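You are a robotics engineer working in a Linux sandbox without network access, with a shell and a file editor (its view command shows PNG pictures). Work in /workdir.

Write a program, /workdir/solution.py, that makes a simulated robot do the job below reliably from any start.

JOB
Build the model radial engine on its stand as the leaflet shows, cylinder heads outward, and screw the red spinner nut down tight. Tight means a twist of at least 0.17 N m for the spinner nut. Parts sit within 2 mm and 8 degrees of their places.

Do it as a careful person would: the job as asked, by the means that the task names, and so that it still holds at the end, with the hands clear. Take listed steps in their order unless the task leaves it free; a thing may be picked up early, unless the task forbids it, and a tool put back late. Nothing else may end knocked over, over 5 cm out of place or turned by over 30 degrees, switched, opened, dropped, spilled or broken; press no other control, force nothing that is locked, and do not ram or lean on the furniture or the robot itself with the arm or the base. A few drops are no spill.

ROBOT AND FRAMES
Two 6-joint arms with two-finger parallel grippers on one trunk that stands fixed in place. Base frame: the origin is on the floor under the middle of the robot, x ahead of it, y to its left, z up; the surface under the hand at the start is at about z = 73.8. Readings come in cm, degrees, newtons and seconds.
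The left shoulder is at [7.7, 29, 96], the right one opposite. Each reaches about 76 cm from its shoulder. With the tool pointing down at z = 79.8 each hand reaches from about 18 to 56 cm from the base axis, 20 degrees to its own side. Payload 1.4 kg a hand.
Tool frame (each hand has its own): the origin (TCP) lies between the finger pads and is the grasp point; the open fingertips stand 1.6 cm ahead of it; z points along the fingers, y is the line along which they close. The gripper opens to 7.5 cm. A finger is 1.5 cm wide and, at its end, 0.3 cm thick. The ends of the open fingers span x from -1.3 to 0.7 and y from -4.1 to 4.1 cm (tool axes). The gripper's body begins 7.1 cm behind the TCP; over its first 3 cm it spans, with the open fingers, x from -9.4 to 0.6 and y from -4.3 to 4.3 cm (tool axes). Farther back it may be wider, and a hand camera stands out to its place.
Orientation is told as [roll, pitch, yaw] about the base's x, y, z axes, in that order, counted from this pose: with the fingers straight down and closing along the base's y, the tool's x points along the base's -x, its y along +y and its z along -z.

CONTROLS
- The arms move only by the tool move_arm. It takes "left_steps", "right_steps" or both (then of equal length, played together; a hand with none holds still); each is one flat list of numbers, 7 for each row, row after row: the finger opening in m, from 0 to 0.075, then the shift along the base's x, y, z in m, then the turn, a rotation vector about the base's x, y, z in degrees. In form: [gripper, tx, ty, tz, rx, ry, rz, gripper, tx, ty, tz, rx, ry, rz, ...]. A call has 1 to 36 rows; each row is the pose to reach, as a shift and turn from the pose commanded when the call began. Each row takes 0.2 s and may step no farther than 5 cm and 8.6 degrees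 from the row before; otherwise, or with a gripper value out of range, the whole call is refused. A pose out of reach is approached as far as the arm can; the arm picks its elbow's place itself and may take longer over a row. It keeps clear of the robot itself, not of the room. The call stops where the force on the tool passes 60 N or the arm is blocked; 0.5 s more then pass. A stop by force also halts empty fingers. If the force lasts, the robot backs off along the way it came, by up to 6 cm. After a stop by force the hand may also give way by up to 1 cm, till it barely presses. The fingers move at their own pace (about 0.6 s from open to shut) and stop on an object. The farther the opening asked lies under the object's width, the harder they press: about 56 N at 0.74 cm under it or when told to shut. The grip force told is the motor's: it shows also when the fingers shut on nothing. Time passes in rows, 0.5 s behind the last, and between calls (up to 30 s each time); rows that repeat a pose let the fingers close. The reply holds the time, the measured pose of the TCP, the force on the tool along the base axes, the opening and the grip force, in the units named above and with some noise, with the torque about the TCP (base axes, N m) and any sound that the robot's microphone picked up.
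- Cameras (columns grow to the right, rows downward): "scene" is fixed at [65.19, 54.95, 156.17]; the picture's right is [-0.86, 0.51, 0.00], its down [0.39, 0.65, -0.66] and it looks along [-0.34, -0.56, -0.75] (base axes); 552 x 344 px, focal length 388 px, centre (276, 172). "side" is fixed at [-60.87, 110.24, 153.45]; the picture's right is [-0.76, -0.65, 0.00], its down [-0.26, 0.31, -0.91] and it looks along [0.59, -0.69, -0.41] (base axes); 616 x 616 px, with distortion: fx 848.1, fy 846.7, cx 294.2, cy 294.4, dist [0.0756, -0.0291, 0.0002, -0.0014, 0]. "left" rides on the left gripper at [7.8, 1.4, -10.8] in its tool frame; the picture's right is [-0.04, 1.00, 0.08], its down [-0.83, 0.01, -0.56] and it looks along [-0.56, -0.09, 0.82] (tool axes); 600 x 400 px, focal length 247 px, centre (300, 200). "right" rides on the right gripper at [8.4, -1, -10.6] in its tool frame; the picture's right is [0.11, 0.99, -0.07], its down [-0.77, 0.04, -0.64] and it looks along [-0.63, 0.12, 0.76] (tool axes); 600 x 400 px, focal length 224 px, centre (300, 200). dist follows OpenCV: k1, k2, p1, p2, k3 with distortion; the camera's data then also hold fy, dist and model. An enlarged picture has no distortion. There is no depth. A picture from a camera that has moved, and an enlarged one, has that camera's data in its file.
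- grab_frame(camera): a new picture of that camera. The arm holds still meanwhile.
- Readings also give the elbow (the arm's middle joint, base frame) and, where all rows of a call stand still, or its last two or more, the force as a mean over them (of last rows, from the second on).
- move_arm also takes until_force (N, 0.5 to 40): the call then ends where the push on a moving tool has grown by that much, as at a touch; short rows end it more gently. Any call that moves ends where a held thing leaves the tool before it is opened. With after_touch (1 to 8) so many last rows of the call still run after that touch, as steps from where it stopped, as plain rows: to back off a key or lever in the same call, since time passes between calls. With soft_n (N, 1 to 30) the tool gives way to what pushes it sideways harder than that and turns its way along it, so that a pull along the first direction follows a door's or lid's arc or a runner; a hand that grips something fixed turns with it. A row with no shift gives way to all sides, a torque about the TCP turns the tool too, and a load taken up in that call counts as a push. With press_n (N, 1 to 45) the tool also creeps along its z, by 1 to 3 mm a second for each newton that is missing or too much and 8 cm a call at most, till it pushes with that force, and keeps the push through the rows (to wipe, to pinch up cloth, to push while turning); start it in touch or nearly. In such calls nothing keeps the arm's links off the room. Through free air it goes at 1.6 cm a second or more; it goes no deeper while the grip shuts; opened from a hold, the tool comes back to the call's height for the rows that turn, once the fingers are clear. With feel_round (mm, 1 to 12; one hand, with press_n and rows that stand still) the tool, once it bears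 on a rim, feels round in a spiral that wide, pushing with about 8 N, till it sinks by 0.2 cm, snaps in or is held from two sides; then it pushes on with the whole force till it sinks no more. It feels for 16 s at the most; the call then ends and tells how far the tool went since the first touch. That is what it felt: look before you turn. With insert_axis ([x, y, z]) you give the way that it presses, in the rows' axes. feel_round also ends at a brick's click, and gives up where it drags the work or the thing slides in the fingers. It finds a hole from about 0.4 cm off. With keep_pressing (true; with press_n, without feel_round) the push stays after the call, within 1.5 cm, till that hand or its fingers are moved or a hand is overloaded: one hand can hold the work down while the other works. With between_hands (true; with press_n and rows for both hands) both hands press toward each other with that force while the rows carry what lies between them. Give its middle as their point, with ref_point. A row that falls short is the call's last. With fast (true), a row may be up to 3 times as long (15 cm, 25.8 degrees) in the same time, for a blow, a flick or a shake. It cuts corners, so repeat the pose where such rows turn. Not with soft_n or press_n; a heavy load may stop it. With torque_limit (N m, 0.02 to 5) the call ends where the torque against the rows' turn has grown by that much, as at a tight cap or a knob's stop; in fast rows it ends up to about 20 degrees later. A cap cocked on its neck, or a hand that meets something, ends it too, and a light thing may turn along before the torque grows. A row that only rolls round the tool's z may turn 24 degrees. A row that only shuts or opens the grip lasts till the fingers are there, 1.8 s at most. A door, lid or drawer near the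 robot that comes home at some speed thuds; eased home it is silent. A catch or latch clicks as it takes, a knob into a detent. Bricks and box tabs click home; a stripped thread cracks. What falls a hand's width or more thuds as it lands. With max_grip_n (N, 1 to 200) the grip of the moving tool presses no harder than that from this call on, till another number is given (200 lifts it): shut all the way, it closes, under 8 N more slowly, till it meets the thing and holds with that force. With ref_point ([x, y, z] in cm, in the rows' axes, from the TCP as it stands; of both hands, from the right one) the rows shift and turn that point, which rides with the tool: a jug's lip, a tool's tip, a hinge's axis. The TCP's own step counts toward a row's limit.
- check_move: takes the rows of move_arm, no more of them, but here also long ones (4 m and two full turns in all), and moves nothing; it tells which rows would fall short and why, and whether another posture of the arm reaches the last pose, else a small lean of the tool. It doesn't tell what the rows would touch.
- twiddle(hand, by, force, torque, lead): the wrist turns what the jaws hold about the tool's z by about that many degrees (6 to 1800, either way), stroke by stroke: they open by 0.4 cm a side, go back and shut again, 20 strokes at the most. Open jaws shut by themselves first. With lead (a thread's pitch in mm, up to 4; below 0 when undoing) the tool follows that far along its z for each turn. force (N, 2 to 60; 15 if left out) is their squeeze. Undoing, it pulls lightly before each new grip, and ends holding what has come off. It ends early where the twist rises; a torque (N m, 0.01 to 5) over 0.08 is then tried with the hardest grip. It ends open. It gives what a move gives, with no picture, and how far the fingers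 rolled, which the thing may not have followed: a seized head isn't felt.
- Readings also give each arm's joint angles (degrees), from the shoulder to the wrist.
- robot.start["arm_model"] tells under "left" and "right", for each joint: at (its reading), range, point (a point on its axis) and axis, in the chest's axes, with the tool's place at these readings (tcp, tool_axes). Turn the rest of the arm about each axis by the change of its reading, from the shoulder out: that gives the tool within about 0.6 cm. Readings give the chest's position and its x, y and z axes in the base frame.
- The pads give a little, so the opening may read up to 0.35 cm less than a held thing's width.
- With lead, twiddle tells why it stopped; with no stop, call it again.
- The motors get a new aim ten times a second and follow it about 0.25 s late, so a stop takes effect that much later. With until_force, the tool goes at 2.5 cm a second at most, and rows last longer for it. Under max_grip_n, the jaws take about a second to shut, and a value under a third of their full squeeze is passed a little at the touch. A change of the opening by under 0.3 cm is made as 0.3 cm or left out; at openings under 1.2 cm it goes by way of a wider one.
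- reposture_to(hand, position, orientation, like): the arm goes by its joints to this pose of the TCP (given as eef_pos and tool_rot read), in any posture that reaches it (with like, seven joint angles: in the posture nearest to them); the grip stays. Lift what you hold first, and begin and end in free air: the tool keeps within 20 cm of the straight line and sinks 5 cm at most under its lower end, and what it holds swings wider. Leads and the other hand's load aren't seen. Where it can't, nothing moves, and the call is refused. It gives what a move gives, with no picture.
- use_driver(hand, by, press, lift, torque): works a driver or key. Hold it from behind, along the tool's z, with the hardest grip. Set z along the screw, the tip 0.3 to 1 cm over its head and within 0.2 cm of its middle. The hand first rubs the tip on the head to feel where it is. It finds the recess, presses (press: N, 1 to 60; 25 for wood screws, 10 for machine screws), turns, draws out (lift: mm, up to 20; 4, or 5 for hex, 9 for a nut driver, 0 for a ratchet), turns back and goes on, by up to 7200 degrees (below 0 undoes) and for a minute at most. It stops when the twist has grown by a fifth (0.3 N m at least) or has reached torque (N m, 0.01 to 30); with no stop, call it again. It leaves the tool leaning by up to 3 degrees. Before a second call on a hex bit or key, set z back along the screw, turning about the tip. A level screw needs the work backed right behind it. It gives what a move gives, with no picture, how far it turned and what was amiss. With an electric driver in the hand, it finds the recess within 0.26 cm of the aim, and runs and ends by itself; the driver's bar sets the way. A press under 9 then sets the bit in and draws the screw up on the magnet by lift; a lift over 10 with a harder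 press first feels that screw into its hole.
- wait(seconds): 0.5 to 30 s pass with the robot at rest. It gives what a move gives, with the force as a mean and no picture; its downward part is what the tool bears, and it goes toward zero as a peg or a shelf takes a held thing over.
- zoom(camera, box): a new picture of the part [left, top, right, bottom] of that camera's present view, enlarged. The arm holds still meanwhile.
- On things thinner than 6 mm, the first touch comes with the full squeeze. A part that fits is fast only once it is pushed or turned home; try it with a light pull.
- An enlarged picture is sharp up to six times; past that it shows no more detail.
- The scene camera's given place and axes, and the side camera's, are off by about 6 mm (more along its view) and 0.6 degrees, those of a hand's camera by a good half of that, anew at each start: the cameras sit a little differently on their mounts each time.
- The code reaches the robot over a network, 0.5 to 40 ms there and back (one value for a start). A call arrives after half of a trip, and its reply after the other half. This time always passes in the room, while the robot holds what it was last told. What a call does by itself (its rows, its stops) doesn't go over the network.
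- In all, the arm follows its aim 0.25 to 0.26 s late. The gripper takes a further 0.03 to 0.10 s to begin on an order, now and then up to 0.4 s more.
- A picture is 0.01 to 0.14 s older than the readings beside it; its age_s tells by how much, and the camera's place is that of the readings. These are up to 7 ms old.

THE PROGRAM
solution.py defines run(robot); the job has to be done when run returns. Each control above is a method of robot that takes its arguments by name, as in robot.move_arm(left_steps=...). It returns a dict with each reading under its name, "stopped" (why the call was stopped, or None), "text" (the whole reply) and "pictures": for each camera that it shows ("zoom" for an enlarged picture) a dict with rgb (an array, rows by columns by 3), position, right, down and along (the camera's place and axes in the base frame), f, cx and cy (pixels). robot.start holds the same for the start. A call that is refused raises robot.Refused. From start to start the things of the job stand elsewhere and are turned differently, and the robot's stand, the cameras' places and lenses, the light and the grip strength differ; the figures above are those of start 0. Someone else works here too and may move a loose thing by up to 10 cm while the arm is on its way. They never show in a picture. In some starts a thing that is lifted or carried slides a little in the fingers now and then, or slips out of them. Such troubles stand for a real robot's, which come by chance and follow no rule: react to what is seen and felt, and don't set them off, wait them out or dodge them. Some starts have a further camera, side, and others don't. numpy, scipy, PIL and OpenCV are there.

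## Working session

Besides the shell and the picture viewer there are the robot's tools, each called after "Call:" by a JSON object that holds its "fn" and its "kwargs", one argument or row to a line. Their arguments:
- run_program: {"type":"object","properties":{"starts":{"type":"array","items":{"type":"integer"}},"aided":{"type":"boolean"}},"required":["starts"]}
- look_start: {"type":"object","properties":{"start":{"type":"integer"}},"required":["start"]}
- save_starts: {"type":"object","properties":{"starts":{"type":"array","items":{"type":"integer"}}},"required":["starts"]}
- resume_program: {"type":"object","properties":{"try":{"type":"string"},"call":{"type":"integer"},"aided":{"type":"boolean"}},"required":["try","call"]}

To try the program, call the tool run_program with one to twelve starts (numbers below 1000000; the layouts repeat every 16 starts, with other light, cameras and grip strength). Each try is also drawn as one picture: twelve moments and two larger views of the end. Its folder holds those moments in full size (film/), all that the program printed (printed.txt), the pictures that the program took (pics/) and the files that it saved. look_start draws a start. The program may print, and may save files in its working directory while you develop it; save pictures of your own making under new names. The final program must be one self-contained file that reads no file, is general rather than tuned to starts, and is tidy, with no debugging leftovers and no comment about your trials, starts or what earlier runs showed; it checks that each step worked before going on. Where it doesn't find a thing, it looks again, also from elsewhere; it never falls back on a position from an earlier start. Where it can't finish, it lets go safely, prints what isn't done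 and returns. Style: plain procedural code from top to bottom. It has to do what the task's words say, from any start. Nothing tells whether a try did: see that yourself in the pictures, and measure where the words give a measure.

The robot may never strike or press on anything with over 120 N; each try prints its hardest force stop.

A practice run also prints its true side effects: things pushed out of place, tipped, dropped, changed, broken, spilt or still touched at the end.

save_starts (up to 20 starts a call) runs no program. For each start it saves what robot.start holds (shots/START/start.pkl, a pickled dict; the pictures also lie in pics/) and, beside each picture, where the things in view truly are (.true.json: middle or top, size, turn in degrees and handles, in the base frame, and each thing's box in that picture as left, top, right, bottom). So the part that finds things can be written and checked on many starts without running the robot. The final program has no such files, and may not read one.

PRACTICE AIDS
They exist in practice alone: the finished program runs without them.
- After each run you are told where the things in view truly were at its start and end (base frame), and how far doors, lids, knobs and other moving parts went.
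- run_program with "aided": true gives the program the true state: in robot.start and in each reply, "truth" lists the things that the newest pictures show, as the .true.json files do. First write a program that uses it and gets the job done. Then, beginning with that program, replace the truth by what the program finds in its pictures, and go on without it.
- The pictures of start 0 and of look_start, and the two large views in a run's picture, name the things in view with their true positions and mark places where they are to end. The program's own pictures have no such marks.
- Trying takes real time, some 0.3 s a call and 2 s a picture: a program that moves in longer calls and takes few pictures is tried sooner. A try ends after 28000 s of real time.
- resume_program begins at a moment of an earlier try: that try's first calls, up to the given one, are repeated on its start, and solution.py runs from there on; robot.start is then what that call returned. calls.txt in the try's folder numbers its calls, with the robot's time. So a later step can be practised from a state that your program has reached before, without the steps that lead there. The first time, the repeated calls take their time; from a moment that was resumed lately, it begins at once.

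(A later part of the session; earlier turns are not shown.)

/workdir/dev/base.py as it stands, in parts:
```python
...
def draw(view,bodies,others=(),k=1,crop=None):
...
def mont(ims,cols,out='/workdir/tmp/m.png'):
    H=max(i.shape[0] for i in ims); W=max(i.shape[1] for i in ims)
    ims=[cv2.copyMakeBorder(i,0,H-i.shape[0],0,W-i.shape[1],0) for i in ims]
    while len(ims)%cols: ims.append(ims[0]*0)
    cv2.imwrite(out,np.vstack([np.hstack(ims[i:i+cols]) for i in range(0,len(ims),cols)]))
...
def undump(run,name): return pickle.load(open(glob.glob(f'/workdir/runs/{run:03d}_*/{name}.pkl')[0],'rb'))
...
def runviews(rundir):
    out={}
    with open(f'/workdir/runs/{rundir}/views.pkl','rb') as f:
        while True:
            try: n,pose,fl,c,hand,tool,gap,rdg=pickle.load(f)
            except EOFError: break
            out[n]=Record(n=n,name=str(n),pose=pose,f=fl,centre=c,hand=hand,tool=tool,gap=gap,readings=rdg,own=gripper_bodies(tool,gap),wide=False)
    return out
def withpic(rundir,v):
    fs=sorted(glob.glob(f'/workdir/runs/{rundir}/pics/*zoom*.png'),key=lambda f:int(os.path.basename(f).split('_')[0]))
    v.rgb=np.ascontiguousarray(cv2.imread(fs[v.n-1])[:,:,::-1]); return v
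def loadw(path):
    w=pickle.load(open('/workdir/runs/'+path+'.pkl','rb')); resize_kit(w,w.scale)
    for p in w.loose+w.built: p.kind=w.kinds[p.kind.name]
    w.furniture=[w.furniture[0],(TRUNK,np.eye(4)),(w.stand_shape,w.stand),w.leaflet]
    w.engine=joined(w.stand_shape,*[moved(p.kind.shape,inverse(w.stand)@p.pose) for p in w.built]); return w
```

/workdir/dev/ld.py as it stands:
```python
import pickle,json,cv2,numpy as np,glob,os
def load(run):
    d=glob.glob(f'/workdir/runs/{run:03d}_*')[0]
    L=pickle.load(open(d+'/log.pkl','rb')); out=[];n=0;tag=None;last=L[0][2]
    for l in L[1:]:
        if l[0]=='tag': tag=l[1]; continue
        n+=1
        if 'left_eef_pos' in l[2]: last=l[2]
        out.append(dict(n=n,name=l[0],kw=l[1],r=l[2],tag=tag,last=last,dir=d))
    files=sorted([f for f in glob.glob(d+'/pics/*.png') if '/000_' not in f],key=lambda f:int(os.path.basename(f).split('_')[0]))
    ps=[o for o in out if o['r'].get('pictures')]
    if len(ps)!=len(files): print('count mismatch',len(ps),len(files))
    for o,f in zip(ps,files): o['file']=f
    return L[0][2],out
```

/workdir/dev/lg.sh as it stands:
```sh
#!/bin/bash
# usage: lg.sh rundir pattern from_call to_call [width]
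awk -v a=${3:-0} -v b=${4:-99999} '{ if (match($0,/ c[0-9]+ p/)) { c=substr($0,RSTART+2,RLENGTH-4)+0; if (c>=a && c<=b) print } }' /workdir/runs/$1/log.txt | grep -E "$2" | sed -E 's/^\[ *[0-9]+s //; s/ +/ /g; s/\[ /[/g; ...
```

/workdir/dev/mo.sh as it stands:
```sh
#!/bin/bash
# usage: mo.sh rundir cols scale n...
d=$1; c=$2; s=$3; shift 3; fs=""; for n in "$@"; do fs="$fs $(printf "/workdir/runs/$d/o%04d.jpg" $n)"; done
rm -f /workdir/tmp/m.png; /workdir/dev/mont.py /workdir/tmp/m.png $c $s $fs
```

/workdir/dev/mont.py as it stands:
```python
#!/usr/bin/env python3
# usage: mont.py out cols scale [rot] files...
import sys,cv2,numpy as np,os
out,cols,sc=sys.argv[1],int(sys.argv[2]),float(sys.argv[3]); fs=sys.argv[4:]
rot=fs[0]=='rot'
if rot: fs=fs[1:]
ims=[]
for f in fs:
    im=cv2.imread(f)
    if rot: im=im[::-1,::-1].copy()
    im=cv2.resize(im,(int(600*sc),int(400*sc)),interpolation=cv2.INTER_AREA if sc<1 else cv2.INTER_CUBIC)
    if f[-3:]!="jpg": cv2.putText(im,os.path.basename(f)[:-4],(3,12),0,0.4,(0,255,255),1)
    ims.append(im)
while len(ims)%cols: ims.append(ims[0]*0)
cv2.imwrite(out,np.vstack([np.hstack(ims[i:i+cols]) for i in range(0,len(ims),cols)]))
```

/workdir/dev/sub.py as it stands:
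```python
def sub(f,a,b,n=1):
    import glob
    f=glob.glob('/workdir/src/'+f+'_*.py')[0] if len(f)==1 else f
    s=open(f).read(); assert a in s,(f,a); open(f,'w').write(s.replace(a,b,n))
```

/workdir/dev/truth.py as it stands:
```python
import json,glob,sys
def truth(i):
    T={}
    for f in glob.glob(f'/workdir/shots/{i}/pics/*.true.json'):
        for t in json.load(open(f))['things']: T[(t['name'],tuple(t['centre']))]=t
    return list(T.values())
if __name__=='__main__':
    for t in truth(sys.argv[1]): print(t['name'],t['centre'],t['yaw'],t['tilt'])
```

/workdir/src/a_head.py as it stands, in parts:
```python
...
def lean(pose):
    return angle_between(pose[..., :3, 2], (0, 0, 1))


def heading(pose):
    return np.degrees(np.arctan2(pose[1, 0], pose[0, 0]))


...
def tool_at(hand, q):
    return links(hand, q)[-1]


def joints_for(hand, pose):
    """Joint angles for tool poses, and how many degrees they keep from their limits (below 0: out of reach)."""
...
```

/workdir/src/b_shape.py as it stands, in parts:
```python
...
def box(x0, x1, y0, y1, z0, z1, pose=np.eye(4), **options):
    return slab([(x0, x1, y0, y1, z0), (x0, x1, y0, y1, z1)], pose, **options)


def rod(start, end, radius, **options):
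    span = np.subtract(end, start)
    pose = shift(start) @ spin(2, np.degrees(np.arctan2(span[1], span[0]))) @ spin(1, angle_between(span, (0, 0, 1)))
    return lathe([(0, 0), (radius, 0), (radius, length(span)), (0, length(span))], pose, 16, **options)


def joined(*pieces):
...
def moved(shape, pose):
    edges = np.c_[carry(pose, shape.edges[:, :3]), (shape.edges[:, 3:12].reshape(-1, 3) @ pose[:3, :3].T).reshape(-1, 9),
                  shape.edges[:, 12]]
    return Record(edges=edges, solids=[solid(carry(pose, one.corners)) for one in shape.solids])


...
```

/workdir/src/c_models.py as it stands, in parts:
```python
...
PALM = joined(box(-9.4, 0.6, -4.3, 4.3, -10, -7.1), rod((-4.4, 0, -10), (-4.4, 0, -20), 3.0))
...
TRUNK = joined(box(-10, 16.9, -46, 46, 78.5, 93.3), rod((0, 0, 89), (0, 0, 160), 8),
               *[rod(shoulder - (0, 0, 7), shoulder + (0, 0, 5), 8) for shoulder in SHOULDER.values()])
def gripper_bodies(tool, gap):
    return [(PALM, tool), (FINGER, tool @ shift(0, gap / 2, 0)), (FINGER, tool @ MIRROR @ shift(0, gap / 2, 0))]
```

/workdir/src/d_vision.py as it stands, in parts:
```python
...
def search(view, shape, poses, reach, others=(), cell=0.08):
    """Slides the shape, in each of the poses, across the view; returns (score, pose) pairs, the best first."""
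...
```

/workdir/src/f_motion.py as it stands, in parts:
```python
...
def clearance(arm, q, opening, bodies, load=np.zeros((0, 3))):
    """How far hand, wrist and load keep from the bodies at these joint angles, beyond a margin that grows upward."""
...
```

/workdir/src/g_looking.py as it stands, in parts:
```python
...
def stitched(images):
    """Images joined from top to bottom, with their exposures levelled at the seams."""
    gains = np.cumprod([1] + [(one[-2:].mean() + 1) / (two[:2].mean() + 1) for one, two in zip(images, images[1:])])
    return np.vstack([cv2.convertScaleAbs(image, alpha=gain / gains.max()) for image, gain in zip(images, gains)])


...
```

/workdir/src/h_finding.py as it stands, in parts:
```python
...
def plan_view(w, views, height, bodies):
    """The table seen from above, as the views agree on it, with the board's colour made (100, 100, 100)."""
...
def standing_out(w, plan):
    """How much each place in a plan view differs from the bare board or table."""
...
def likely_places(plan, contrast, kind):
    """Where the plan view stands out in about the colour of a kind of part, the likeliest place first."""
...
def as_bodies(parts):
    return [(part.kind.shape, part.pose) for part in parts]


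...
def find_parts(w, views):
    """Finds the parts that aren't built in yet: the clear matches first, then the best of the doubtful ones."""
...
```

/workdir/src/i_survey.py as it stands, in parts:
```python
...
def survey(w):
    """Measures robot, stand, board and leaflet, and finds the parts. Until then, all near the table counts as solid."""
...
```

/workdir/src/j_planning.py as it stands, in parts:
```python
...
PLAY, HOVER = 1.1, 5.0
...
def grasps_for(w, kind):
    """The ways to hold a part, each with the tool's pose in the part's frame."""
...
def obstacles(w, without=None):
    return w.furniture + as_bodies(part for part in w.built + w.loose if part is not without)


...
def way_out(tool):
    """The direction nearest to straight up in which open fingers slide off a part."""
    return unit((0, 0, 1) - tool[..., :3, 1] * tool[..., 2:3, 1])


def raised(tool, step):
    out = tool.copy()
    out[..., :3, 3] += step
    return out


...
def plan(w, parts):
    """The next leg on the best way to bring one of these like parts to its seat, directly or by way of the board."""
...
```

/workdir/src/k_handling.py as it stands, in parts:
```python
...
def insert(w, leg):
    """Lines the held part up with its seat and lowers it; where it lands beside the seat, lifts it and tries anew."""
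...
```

View /workdir/tmp/m.png

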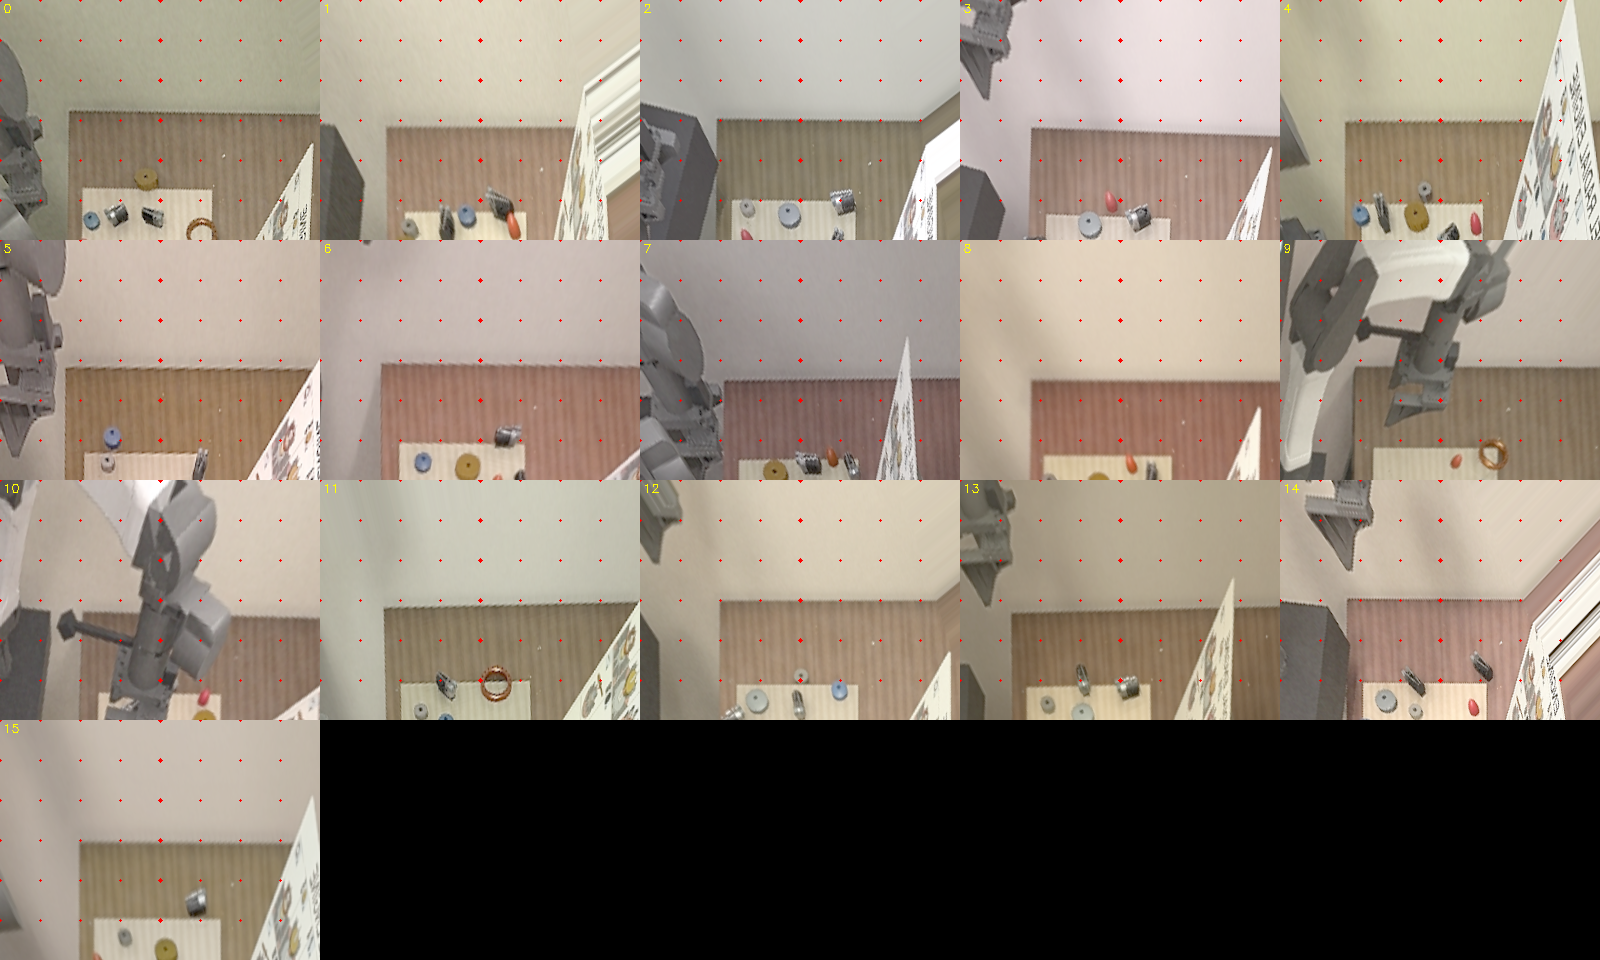

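```bash
cd /workdir && for s in 1 3 4 9 10 14 5 11; do echo "== $s"; grep -v KEY runs/022_start$s/log.txt | grep -B3 -A3 -m2 'BAD GRIP' | sed -E 's/^\[ *[0-9]+s //; s/ +/ /g; s/\[ /[/g; s/ \]/]/g' | grep -v checkpoint | cut -c1-130; done
```

```text
== 1
c314 p175] lying cylinder 0.71 0.71 [-0.56 -0.02 0.03 0.33 1.07 -1.74] lean 1.12 z 0.03
c316 p175] at [0.32 -0.11 0.53 -0.56 -0.47 0.32]
c316 p175] shut 4.07 2.95 [0.32 -0.11 0.53 -0.56 -0.47 0.32]
c316 p175] BAD GRIP
c318 p175] plan cylinder 193 [('l', 1.8, 30), ('l', 1.0, 30), ('r', 0.4, 14), ('r', 0.3, 14)]
c322 p176] lying cylinder 0.75 0.75 [0.12 0.13 -0. 0.24 0.94 -0.12] lean 0.97 z 0.03
== 3
c287 p166] lying cylinder 0.76 0.8 [-0.15 0.24 0.49 0.87 0.18 1.46] lean 0.89 z 0.49
c289 p166] at [0.45 0.35 0.67 0.74 -1.2 0.05]
c289 p166] shut 3.93 2.83 [0.45 0.35 0.67 0.74 -1.2 0.05]
c289 p166] BAD GRIP
c291 p166] plan cylinder 109 [('l', 1.6, 38), ('l', 1.3, 38), ('r', 0.3, 14), ('r', 0.3, 14)]
c294 p167] lying cylinder 0.67 0.71 [-0.08 0.01 0. -0.65 0.89 -0.49] lean 1.1 z 0.0
== 4
== 9
== 10
c272 p146] lying cylinder 0.78 0.81 [-0.39 0.18 0.02 0.43 0.86 1.83] lean 0.96 z 0.02
c274 p146] at [0.42 0.02 0.35 -0.25 -1.02 0.2]
c274 p146] shut 3.85 2.78 [0.42 0.02 0.35 -0.25 -1.02 0.2]
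c274 p146] BAD GRIP
c276 p146] plan cylinder 28 [('l', 1.6, 22), ('l', 1.1, 22), ('r', 0.3, 14), ('r', 0.3, 14)]
c280 p147] lying cylinder 0.71 0.81 [0.07 0.1 0.03 0.32 1.38 -0.01] lean 1.41 z 0.04
== 14
c97 p65] lying cylinder 0.81 0.84 [-0.42 0.1 0.18 -0.67 0.74 0.26] lean 1.0 z 0.18
c99 p65] at [0.01 -0.1 -0.06 -0.03 -0.23 -0.07]
c100 p65] shut 0.0 2.59 [-0.2 -0.1 -0.29 -0.07 0.34 -0.05]
c100 p65] BAD GRIP
c102 p65] plan cylinder 3 [('l', 0.4, 16), ('l', 0.7, 16)]
c104 p66] lying cylinder 0.7 0.83 [-0.43 0.1 -0.07 1.68 -0.01 0.07] lean 1.68 z -0.07
== 5
== 11
c582 p351] lying cylinder 0.62 0.72 [-0.47 -0.07 0.11 -1.18 -0.19 0.15] lean 1.2 z 0.11
c584 p351] at [0.37 -0.02 0.33 -0.39 -0.26 0.15]
c584 p351] shut 3.74 2.67 [0.37 -0.02 0.33 -0.39 -0.26 0.15]
c584 p351] BAD GRIP
c586 p351] plan cylinder 36 [('l', 0.2, 0), ('l', 0.4, 0), ('l', 1.7, 36), ('l', 2.9, 36)]
c588 p352] lying cylinder 0.69 0.73 [-0.42 0.03 0.2 -1.62 0.04 0.03] lean 1.62 z 0.2
```

```bash
cd /workdir && cat > tmp/e.py <<'E'
import sys; sys.path.insert(0,'/workdir/dev')
from sub import sub
sub('c','''PALM = joined(box(-9.4, 0.6, -4.3, 4.3, -10, -7.1), rod((-4.4, 0, -10), (-4.4, 0, -20), 3.0))''',
'''PALM = joined(box(-9.4, 0.6, -4.3, 4.3, -8.8, -7.1), box(-8.4, -0.4, -3.6, 3.6, -10, -8.8),
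              rod((-4.4, 0, -10), (-4.4, 0, -20), 3.0))''')
E
python3 tmp/e.py; cat > tmp/pv.py <<'E'
exec(open('/workdir/dev/base.py').read())
out=undump(23,'br'); ims=[]
for v,hand,q,gap,mount in out:
    v.name=hand
    tool=tool_at(hand,q)
    shape=joined(*[moved(s,p) for s,p in gripper_bodies(np.eye(4),gap)[:2]])
    pose=search(v,shape,[tool],1.0)[0][1]
    ims.append(draw(v,[(PALM,pose)],k=1.3))
mont(ims,2)
E
python3 tmp/pv.py
```

```text
(no output)
```

View /workdir/tmp/m.png

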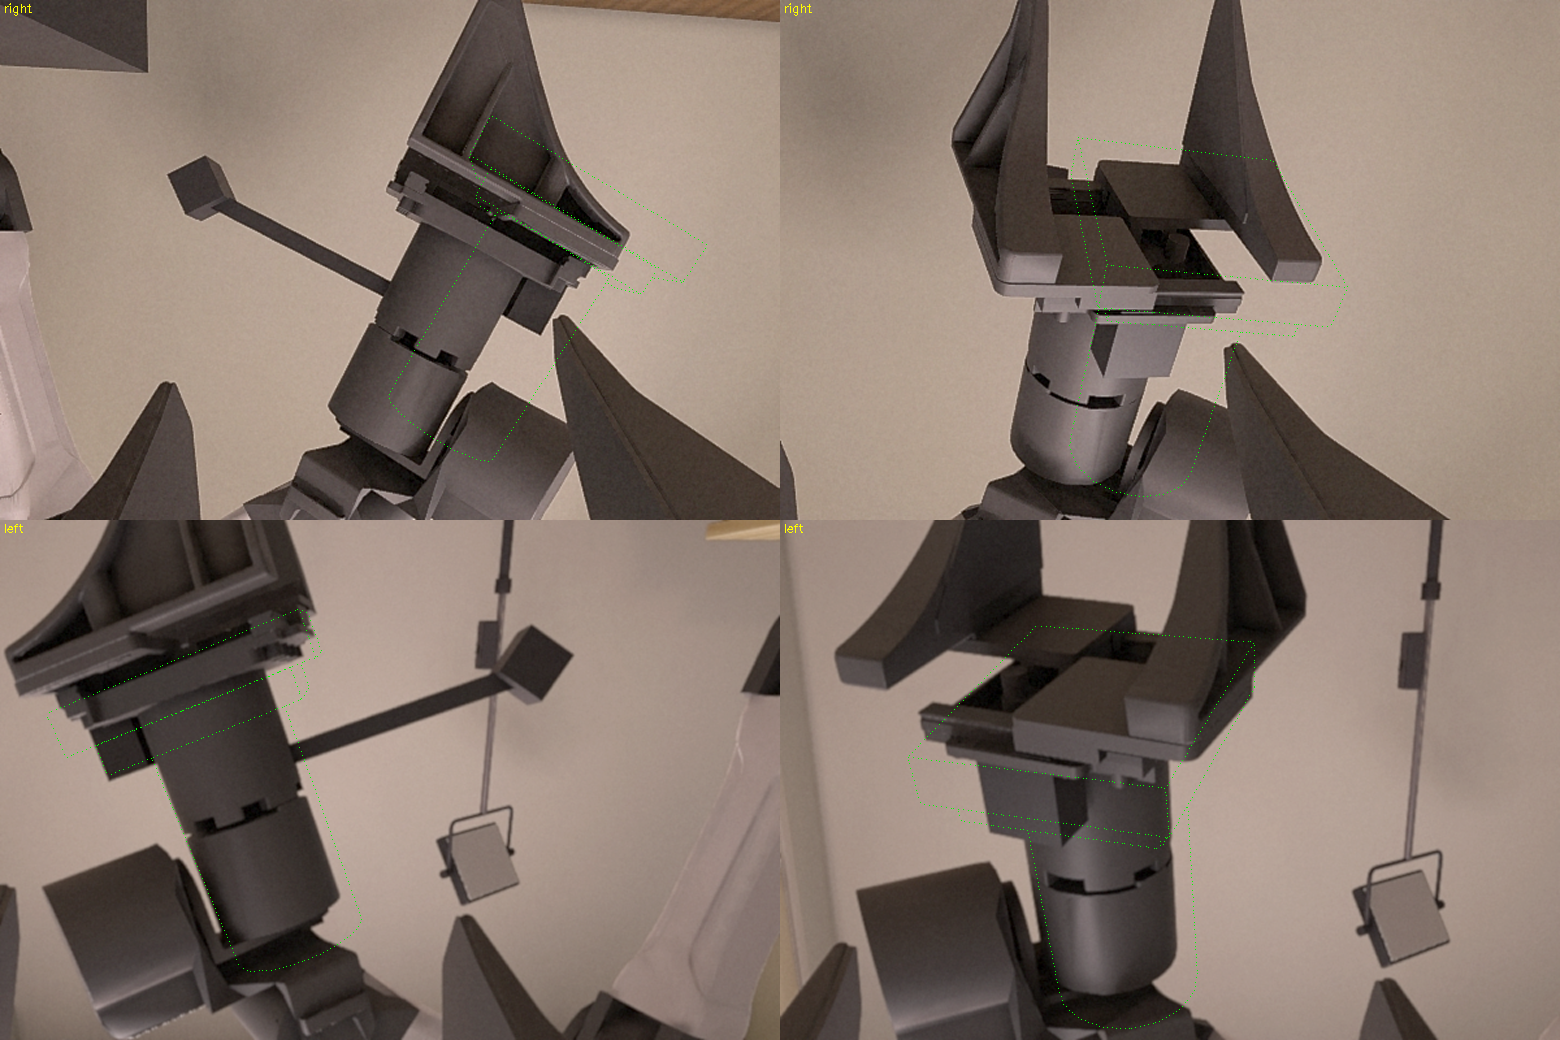

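```bash
cd /workdir && cat > tmp/e.py <<'E'
import sys; sys.path.insert(0,'/workdir/dev')
from sub import sub
sub('c','''box(-8.4, -0.4, -3.6, 3.6, -10, -8.8),
              rod((-4.4, 0, -10), (-4.4, 0, -20), 3.0))''','''box(-9.4, -6, -1.7, 1.7, -11.2, -8.8),
              rod((-4.4, 0, -8.8), (-4.4, 0, -20), 3.0))''')
E
python3 tmp/e.py; sh dev/lg.sh 022_start3 'doubt|LOOK|leaflet|calib' 0 900 200 | head -12; sh dev/lg.sh 022_start14 'plan|tight|PUT|LOST|AGAIN|lying|STOPP|REPL' 200 520 150 | tail -32; python3 - <<'E'
import pickle
d=pickle.load(open('/workdir/data/s3.pkl','rb')); print(type(d), d.keys() if isinstance(d,dict) else [type(x) for x in d] if isinstance(d,(tuple,list)) else vars(d).keys())
d=pickle.load(open('/workdir/runs/016_start13/survey.pkl','rb')); print(type(d), d.keys() if isinstance(d,dict) else [type(x) for x in d] if isinstance(d,(tuple,list)) else vars(d).keys())
E
```

```text
c72 p54] calibration [-1.83 -0.61 -1.66 -0. 0. -2.07 0.02 1.77 -0.05 -0.92 -2.36 -0.64 0.74 -0. 0.34 -0.04 0.23 0.03 0. -0.05 -0.13 -0. -3.3 -0.12 0.35 1.54 -2.35 -0.56 -0. 0.04 0.09 0.37 0.01
c72 p54] leaflet 0.85 0.9 [17.79 4.8 -0.39]
c72 p54] doubtful [('steel gear', 0.72), ('steel gear', 0.69)]
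c365 p201] LOOK AGAIN
c409 p237] doubtful []
c409 p237] LOOK AGAIN
c453 p273] doubtful []
c453 p273] LOOK AGAIN
c497 p309] doubtful []
c497 p309] LOOK AGAIN
c541 p345] doubtful []
c541 p345] LOOK AGAIN
c211 p115] plan cylinder 24 [('r', 0.4, 14), ('r', 0.4, 14)]
c215 p116] lying cylinder 0.77 0.76 [-0.21 -0.28 0.27 -1.68 -0.69 -0.24] lean 1.82 z 0.27
c239 p129] plan cylinder 101 [('l', 1.9, 22), ('l', 1.3, 22)]
c242 p130] lying cylinder 0.37 0.17 [4.67 0.79 0.07 5.82 12.99 -69.3] lean 13.38 z 0.25
c242 p130] LOOK AGAIN
c285 p166] plan cylinder 102 [('r', 1.5, 26), ('r', 1.2, 26)]
c289 p167] lying cylinder 0.79 0.76 [-0.4 0.02 0.31 -0.53 1.17 0.05] lean 1.29 z 0.31
c313 p180] plan cylinder 788 [('r', 1.9, 36), ('r', 1.8, 36), ('r', 0.4, 14), ('r', 3.3, 14)]
c316 p181] lying cylinder 0.77 0.72 [-0.33 0.14 0.32 -0.63 0.46 -0.11] lean 0.78 z 0.32
c326 p183] plan cylinder 154 [('r', 0.4, 14), ('r', 3.3, 14)]
c328 p184] lying cylinder 0.69 0.74 [0.04 0.17 0.22 0.58 -0.9 0.3] lean 1.07 z 0.22
c346 p193] plan cylinder 483 [('r', 7.3, 35), ('r', 2.7, 52)]
c346 p193] tight travel -0.42
c350 p194] lying cylinder 0.77 0.58 [-0.38 -0.09 0.4 0.16 1.27 0.16] lean 16.48 z 0.25
c355 p195] tight travel -2.32
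c355 p195] tight travel -2.32
c355 p195] tight travel -2.32
c355 p195] tight travel -2.32
c355 p195] PUT BACK
c359 p195] LOOK AGAIN
c359 p195] tight travel -1.55
c360 p195] STOPPED None [('left hand out of reach, approached as far as the arm can', 'row 10 (row 10: the arm would meet the other arm; short by 1.3 
c362 p195] STOPPED None [('left hand out of reach, approached as far as the arm can', 'row 1 (row 1: the arm would meet the other arm; short by 0.4 cm
c364 p195] STOPPED None [('left hand out of reach, approached as far as the arm can', 'row 1 (row 1: the arm would meet the other arm; short by 2.0 cm
c447 p261] LOOK AGAIN
c491 p297] LOOK AGAIN
<class 'dict'> dict_keys(['w', 'pan', 'views', 'scene'])
<class 'dict'> dict_keys(['w', 'pan', 'views'])
```

```bash
cd /workdir && cat > tmp/t14.py <<'E'
exec(open('/workdir/dev/base.py').read())
w=loadw('022_start14/w346')
parts=[p for p in w.loose if p.kind.name=='cylinder']
print([(p.pose[:3,3],heading(p.pose),lean(p.pose)) for p in parts])
leg=plan(w,parts); arm=leg.arm
print(leg.take, joints_for(arm.hand,leg.take)); print(leg.put, joints_for(arm.hand,leg.put), leg.grasp.width)
for d in [(0,0,0),(0,0,3.5),(0,0,7),(0,0,12),(0,0,20),(5,0,3.5),(5,0,10),(10,0,10)]:
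    T=raised(leg.take,d); q,r=joints_for(arm.hand,T); print(d,q.round(0),round(r,1),clearance(arm,q,4,obstacles(w,parts[0])))
for d in [(0,0,3.3),(0,0,7),(0,0,12),(0,0,20)]:
    T=raised(leg.put,d); q,r=joints_for(arm.hand,T); print(d,q.round(0),round(r,1),clearance(arm,q,4,obstacles(w,parts[0])))
E
python3 tmp/t14.py; sh dev/mo.sh 022_start14 2 1 194 195
```

```text
[(array([22.462,  9.782, 74.955]), np.float64(-10.878470196667402), np.float64(17.7625429480758))]
plan cylinder 483 [('r', 7.3, 35), ('r', 2.7, 52)]
[[ 0.787 -0.222 -0.575 23.445]
 [-0.246 -0.969  0.038  9.616]
 [-0.565  0.111 -0.817 77.338]
 [ 0.     0.     0.     1.   ]] (array([  59.564,   60.458,   63.099,   73.992,   59.008, -110.407]), np.float64(7.592574115858952))
[[-0.536 -0.641  0.55  34.08 ]
 [-0.31   0.755  0.578 -9.118]
 [-0.786  0.139 -0.603 80.059]
 [ 0.     0.     0.     1.   ]] (array([ 30.684,  15.887, 155.237, -42.991,  77.502,   0.406]), np.float64(19.76304642437472)) 2.5922253452957156
(0, 0, 0) [  60.   60.   63.   74.   59. -110.] 7.6 [0.174]
(0, 0, 3.5) [  60.   57.   61.   80.   59. -110.] 7.6 [0.306]
(0, 0, 7) [  60.   55.   56.   86.   59. -110.] 2.2 [0.674]
(0, 0, 12) [  60.   55.   47.   96.   59. -110.] -8.4 [2.]
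(0, 0, 20) [  60.   62.   14.  121.   59. -110.] -33.4 [2.]
(5, 0, 3.5) [  55.   69.   39.   93.   61. -116.] -4.6 [2.]
(5, 0, 10) [  55.   74.   14.  113.   61. -116.] -24.7 [2.]
(10, 0, 10) [  50.   75.   14.  114.   62. -121.] -25.8 [2.]
(0, 0, 3.3) [ 31.   6. 154. -31.  78.   0.] 21.4 [2.]
(0, 0, 7) [ 31.  -3. 150. -19.  78.   0.] 24.9 [2.]
(0, 0, 12) [ 31. -12. 143.  -3.  78.   0.] 31.7 [2.]
(0, 0, 20) [ 31. -18. 129.  18.  78.   0.] 46.5 [2.]
```

View /workdir/tmp/m.png

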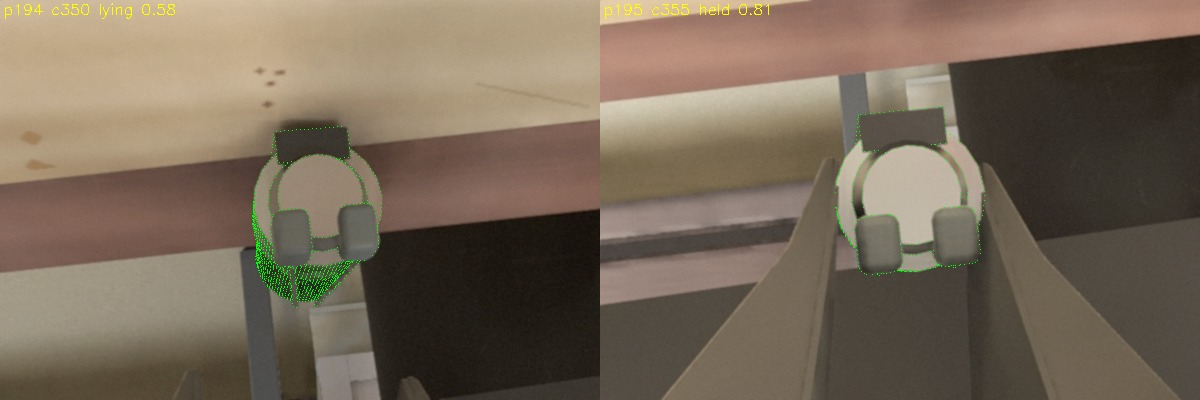

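```bash
cd /workdir && cat >> dev/base.py <<'E'
def panos(rundir,first,count):
    V=runviews(rundir); out=[]
    for k in range(count):
        tiles=[[withpic(rundir,V[first+6*k+3*r+c]) for c in range(3)] for r in range(2)]
        columns=[stitched([t.rgb for t in col]).swapaxes(0,1) for col in zip(*tiles)]
        tiles[0][0].rgb,tiles[0][0].wide=np.ascontiguousarray(stitched(columns).swapaxes(0,1)),True
        out.append(tiles[0][0])
    return out
E
cat > tmp/t3.py <<'E'
exec(open('/workdir/dev/base.py').read())
w=loadw('022_start3/w365'); views=panos('022_start3',202,6)
fixed = [(w.stand_shape, w.stand), w.leaflet] + as_bodies(w.built)
plan_=plan_view(w,views,0.6,fixed); c=standing_out(w,plan_)
kind=w.kinds['cylinder']; print(likely_places(plan_,c,kind)[:8]); print([(p.kind.name,p.pose[:3,3]) for p in w.loose])
found=find_parts(w,views); print([(p.kind.name,p.pose[:3,3].round(1),round(p.score,2),int(lean(p.pose))) for p in found])
a=np.clip(plan_.image[:,:,::-1]*1.8,0,255).astype('uint8'); b=cv2.cvtColor((c*170).astype('uint8'),cv2.COLOR_GRAY2BGR)
cv2.imwrite('/workdir/tmp/m.png',cv2.resize(np.hstack([a,b]),None,fx=1.6,fy=1.6))
E
python3 tmp/t3.py
```

```text
[[ 23.026 -41.749  75.729]
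 [ 49.865  18.209  75.729]
 [ 36.714 -22.758  75.729]
 [ 36.755 -25.368  75.729]
 [ 19.653 -38.976  75.729]
 [ 39.755 -30.374  75.729]
 [ 38.211 -17.466  75.729]
 [ 42.919 -32.048  75.729]]
[('cylinder', array([ 22.399, -40.699,  74.88 ])), ('propeller', array([50.901,  3.737, 75.129])), ('ignition ring', array([ 48.905, -39.895,  75.129])), ('brass gear', array([42.194,  6.754, 75.129])), ('gear cover', array([ 31.942, -49.643,  75.129])), ('nose case', array([ 34.234, -35.594,  75.129])), ('spinner nut', array([ 34.877, -57.133,  74.279])), ('spacer', array([50.322, 18.472, 75.129])), ('steel gear', array([ 37.815, -39.889,  75.129]))]
  doubtful []
[('cylinder', array([ 22.3, -40.5,  74.9]), np.float64(0.75), 16), ('propeller', array([51. ,  3.6, 75.1]), np.float64(0.9), 0), ('ignition ring', array([ 48.8, -40. ,  75.1]), np.float64(0.82), 0), ('brass gear', array([42.1,  6.7, 75.1]), np.float64(0.78), 0), ('gear cover', array([ 31.9, -49.7,  75.1]), np.float64(0.88), 0), ('nose case', array([ 34.2, -35.6,  75.1]), np.float64(0.94), 0), ('spinner nut', array([ 34.8, -57.1,  74.3]), np.float64(0.85), 0), ('steel gear', array([ 37.8, -39.9,  75.1]), np.float64(0.74), 0), ('spacer', array([50.2, 18.5, 75.1]), np.float64(0.92), 0)]
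```

View /workdir/tmp/m.png

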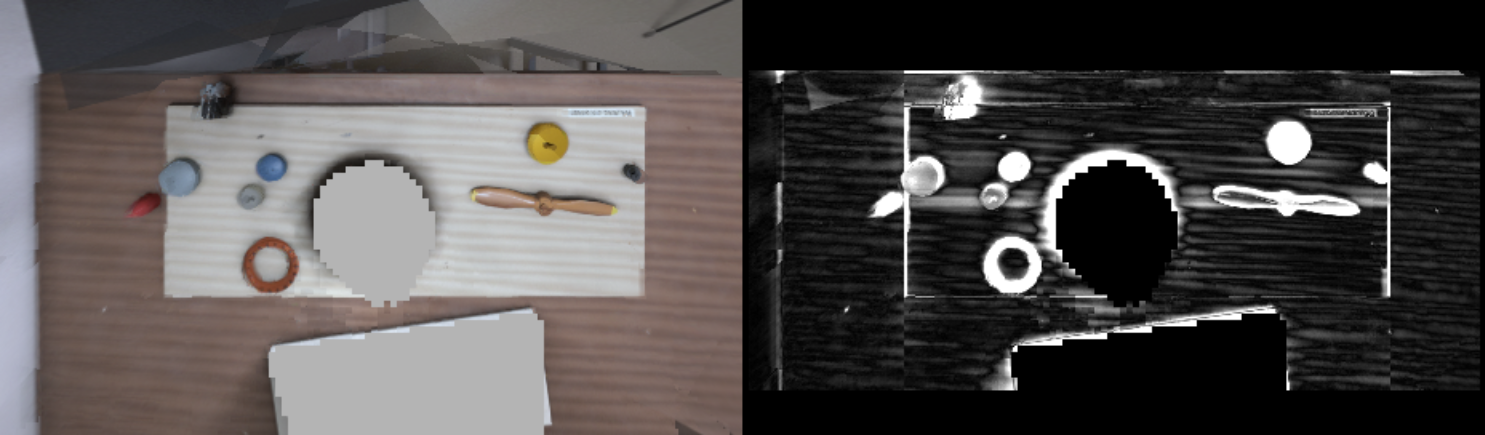

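```bash
cd /workdir && cat > tmp/t3.py <<'E'
exec(open('/workdir/dev/base.py').read())
w=loadw('022_start3/w365'); part=w.loose[0]; kind=part.kind
print(part.pose, heading(part.pose)); print([t for t in truth(3) if t['centre'][0]<24])
rows=[]
for hand,arm in w.arms.items():
  for g in grasps_for(w,kind):
    tool=part.pose@g.tool
    stops=np.array([tool,raised(tool,(0,0,2)),raised(tool,(0,0,5)),raised(tool,HOVER*way_out(tool))])
    q,room=joints_for(hand,stops)
    if room[0]>-8:
        rows.append((room.round(0),q[0].round(0),clearance(arm,q,g.opening,[(TRUNK,np.eye(4))]).round(1),clearance(arm,q[0],g.opening,w.furniture[:1]).round(1),round(g.width,1),int(180-lean(tool))))
rows.sort(key=lambda r:-min(r[0][0]/4,r[2][0],r[3][0]+1))
for r in rows[:14]: print(*r)
E
python3 tmp/t3.py
```

```text
[[ -0.951  -0.156  -0.267  22.399]
 [  0.137  -0.987   0.087 -40.699]
 [ -0.277   0.046   0.96   74.88 ]
 [  0.      0.      0.      1.   ]] 171.77993110179622
[{'name': 'finned cylinder', 'centre': [23.1, -39.6, 76.6], 'size': [5.5, 2.9, 3.1], 'yaw': 175.0, 'tilt': 17, 'foot_top_z': [74.3, 78.9]}]
[39. 36. 30. 29.] [-17.  39. 121.  49. 111.  10.] [0.8 0.8 1.2 1.5] [-0.1] 2.8 35
[38. 35. 29. 28.] [-15.  41. 120.  50. 114.  16.] [1.2 1.2 1.4 1.9] [-0.4] 2.8 38
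[40. 36. 30. 30.] [-19.  38. 121.  48. 107.   3.] [0.4 0.5 1.  1.3] [0.2] 2.8 32
[41. 37. 31. 31.] [-21.  39. 121.  47. 104.  -4.] [-0.1  0.   0.5  0.7] [0.2] 2.8 30
[30. 26. 21. 20.] [-31.  44. 113.  58.  86. -37.] [-0.2 -0.2  0.   0.8] [-0.1] 2.8 35
[40. 36. 30. 30.] [-23.  39. 121.  48.  99. -12.] [-0.4 -0.3  0.3  0.3] [0.5] 2.8 28
[38. 34. 28. 28.] [-26.  40. 119.  50.  95. -19.] [-0.5 -0.4  0.1  0.1] [0.3] 2.8 29
[35. 31. 25. 25.] [-28.  40. 117.  53.  91. -26.] [-0.5 -0.4  0.2  0.1] [0.4] 2.8 30
[32. 29. 23. 23.] [-30.  42. 115.  56.  88. -31.] [-0.6 -0.5  0.1  0.1] [0.2] 2.8 32
[47. 42. 36. 35.] [-13.  34. 128.  41. 115.  14.] [-0.9 -0.8 -0.1  0.2] [0.2] 2.8 33
[27. 25. 24. 22.] [ 21.  44. 148.  14. 142. -39.] [-1.2 -1.2 -1.2 -2.5] [-1.7] 5.5 56
[47. 43. 36. 36.] [-16.  32. 128.  40. 111.   8.] [-1.3 -0.9 -0.3  0.1] [0.4] 2.8 29
[35. 32. 26. 25.] [-34.  38. 119.  53.  83. -39.] [-1.4 -1.4 -0.9  0.6] [0.2] 2.8 30
[20. 19. 19. 17.] [ 19.  37. 155.   4. 138. -48.] [-1.4 -1.4 -1.4 -2.8] [-1.3] 5.5 49
```

```bash
cd /workdir && sh dev/lg.sh 022_start5 'held|down|sits|RELE|plan' 99 215 140 | head -44
```

```text
c99 p68] RELEASED 0.84
c99 p68] sits? crankshaft [-0.03 0.04 -0. 0.3 0.22 0.59] along -0.04 across 0.02 dist 17.93
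c99 p68] plan cylinder 13 [('r', 1.3, 38), ('r', 3.1, 38)]
c107 p70] held [0.54 0.42 0.55 0.55] 2413 [0.05 -0.05 0.03 -0.84 -0.15 -1.11] gap 2.75
c109 p71] held [0.53] 1592 [0.01 0. 0.01 0.65 0.26 0.26] gap 2.75
c112 p73] held [0.47 0.47 0.47 0.5] 448 [0.1 -0.05 -0.48 0.51 10.05 -0.87] gap 2.75
c114 p74] down 0 [-0.27 -0.07 0.48 -0.47 1.02 0.2] [-1.1, -1.4, 7.3]
c115 p75] held [0.64] 337 [0.03 -0.03 -0.01 -0.89 -0.76 -0.06] gap 2.72
c116 p76] sits? cylinder [0.01 0.04 0.78 1.8 -1.54 1.19] along -0.05 across 0.78 dist 12.51
c118 p77] held [0.52 0.46 0.47 0.47] 105 [-0.03 -0.01 -0.02 -1.11 1.8 -0.54] gap 2.72
c120 p78] down 1 [-0.27 -0.22 0.53 -0.81 0.81 0.61] [-1.7, -2.3, 9.5]
c121 p79] held [0.63] 46 [-0.03 0.01 0.05 0.07 0.48 0.45] gap 2.72
c122 p80] sits? cylinder [-0.23 -0.24 0.8 0.36 0.18 0.28] along -0.36 across 0.79 dist 12.57
c124 p81] held [0.7] 26 [-0.03 0.01 0.1 0.93 2.02 0.44] gap 2.72
c126 p82] down 2 [-0.12 -0.13 0.52 -0.06 1.24 0.3] [-4.3, -2.0, 7.5]
c127 p83] held [0. 0. 0. 0.] 0 [0. 0. -0. 0. -0. 0.] gap 2.72
c128 p84] sits? cylinder [0.4 -0.17 0.44 -0.34 2.31 -0.5] along 0.29 across 0.54 dist 12.68
c130 p85] held [0. 0. 0. 0.] 0 [-0. 0. -0. 0. -0. -0.] gap 2.72
c132 p86] down 3 [-0.16 -0.1 0.31 -0.66 0.23 0.21] [-6.8, -3.3, 5.8]
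c133 p87] held [0. 0. 0. 0.] 0 [0. 0. -0. -0. -0. -0.] gap 2.72
c134 p88] sits? cylinder [-0.25 0.06 0.28 0.41 0.85 0.12] along -0.22 across 0.31 dist 12.68
c136 p89] held [0. 0. 0. 0.] 0 [0. 0. -0. -0. -0. -0.] gap 2.72
c138 p90] down 4 [0.3 -0.08 0.42 -0.47 -0.39 0.03] [-3.1, -2.7, 7.4]
c139 p91] held [0. 0. 0. 0.] 0 [-0. -0. 0. 0. 0. 0.] gap 2.72
c140 p92] sits? cylinder [-0.23 0.01 0.23 -0.62 -0.55 -0.49] along -0.22 across 0.25 dist 12.68
c142 p93] held [0. 0. 0. 0.] 0 [-0. -0. 0. -0. 0. -0.] gap 2.72
c144 p94] down 5 [-0.02 -0.14 0.27 -0.23 0.03 -0.22] [-5.3, -2.4, 5.3]
c145 p95] held [0. 0. 0. 0.] 0 [0. 0. -0. 0. -0. 0.] gap 2.72
c146 p96] sits? cylinder [-0.32 0.16 0.21 0.25 0.12 -0.3] along -0.26 across 0.33 dist 12.68
c148 p97] held [0. 0. 0. 0.] 0 [0. 0. 0. -0. -0. -0.] gap 2.72
c150 p98] down 6 [-0.02 -0.11 0.34 -0.32 0.28 -0.02] [-2.3, -2.5, 5.1]
c151 p99] held [0. 0. 0. 0.] 0 [0. 0. 0. -0. 0. 0.] gap 2.72
c152 p100] sits? cylinder [-0.34 -0.04 0.15 -0.44 0.11 -0.12] along -0.34 across 0.16 dist 12.68
c156 p102] RELEASED 0.54
c200 p138] plan cylinder 14 [('r', 1.3, 38), ('r', 3.1, 38)]
c208 p140] held [0.54 0.53 0.49 0.53] 2362 [0. 0. -0. -0.32 -1.03 -0.04] gap 2.75
c210 p141] held [0.54] 2358 [-0. -0. 0.01 0.12 0.06 -0.1] gap 2.75
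c213 p143] held [0.54] 2281 [0.02 -0. -0.02 0.08 0.09 -0.04] gap 2.75
c215 p144] down 0 [1.15 0.37 3.03 1.24 -2.79 0.05] [-3.2, -2.6, 6.6]
```

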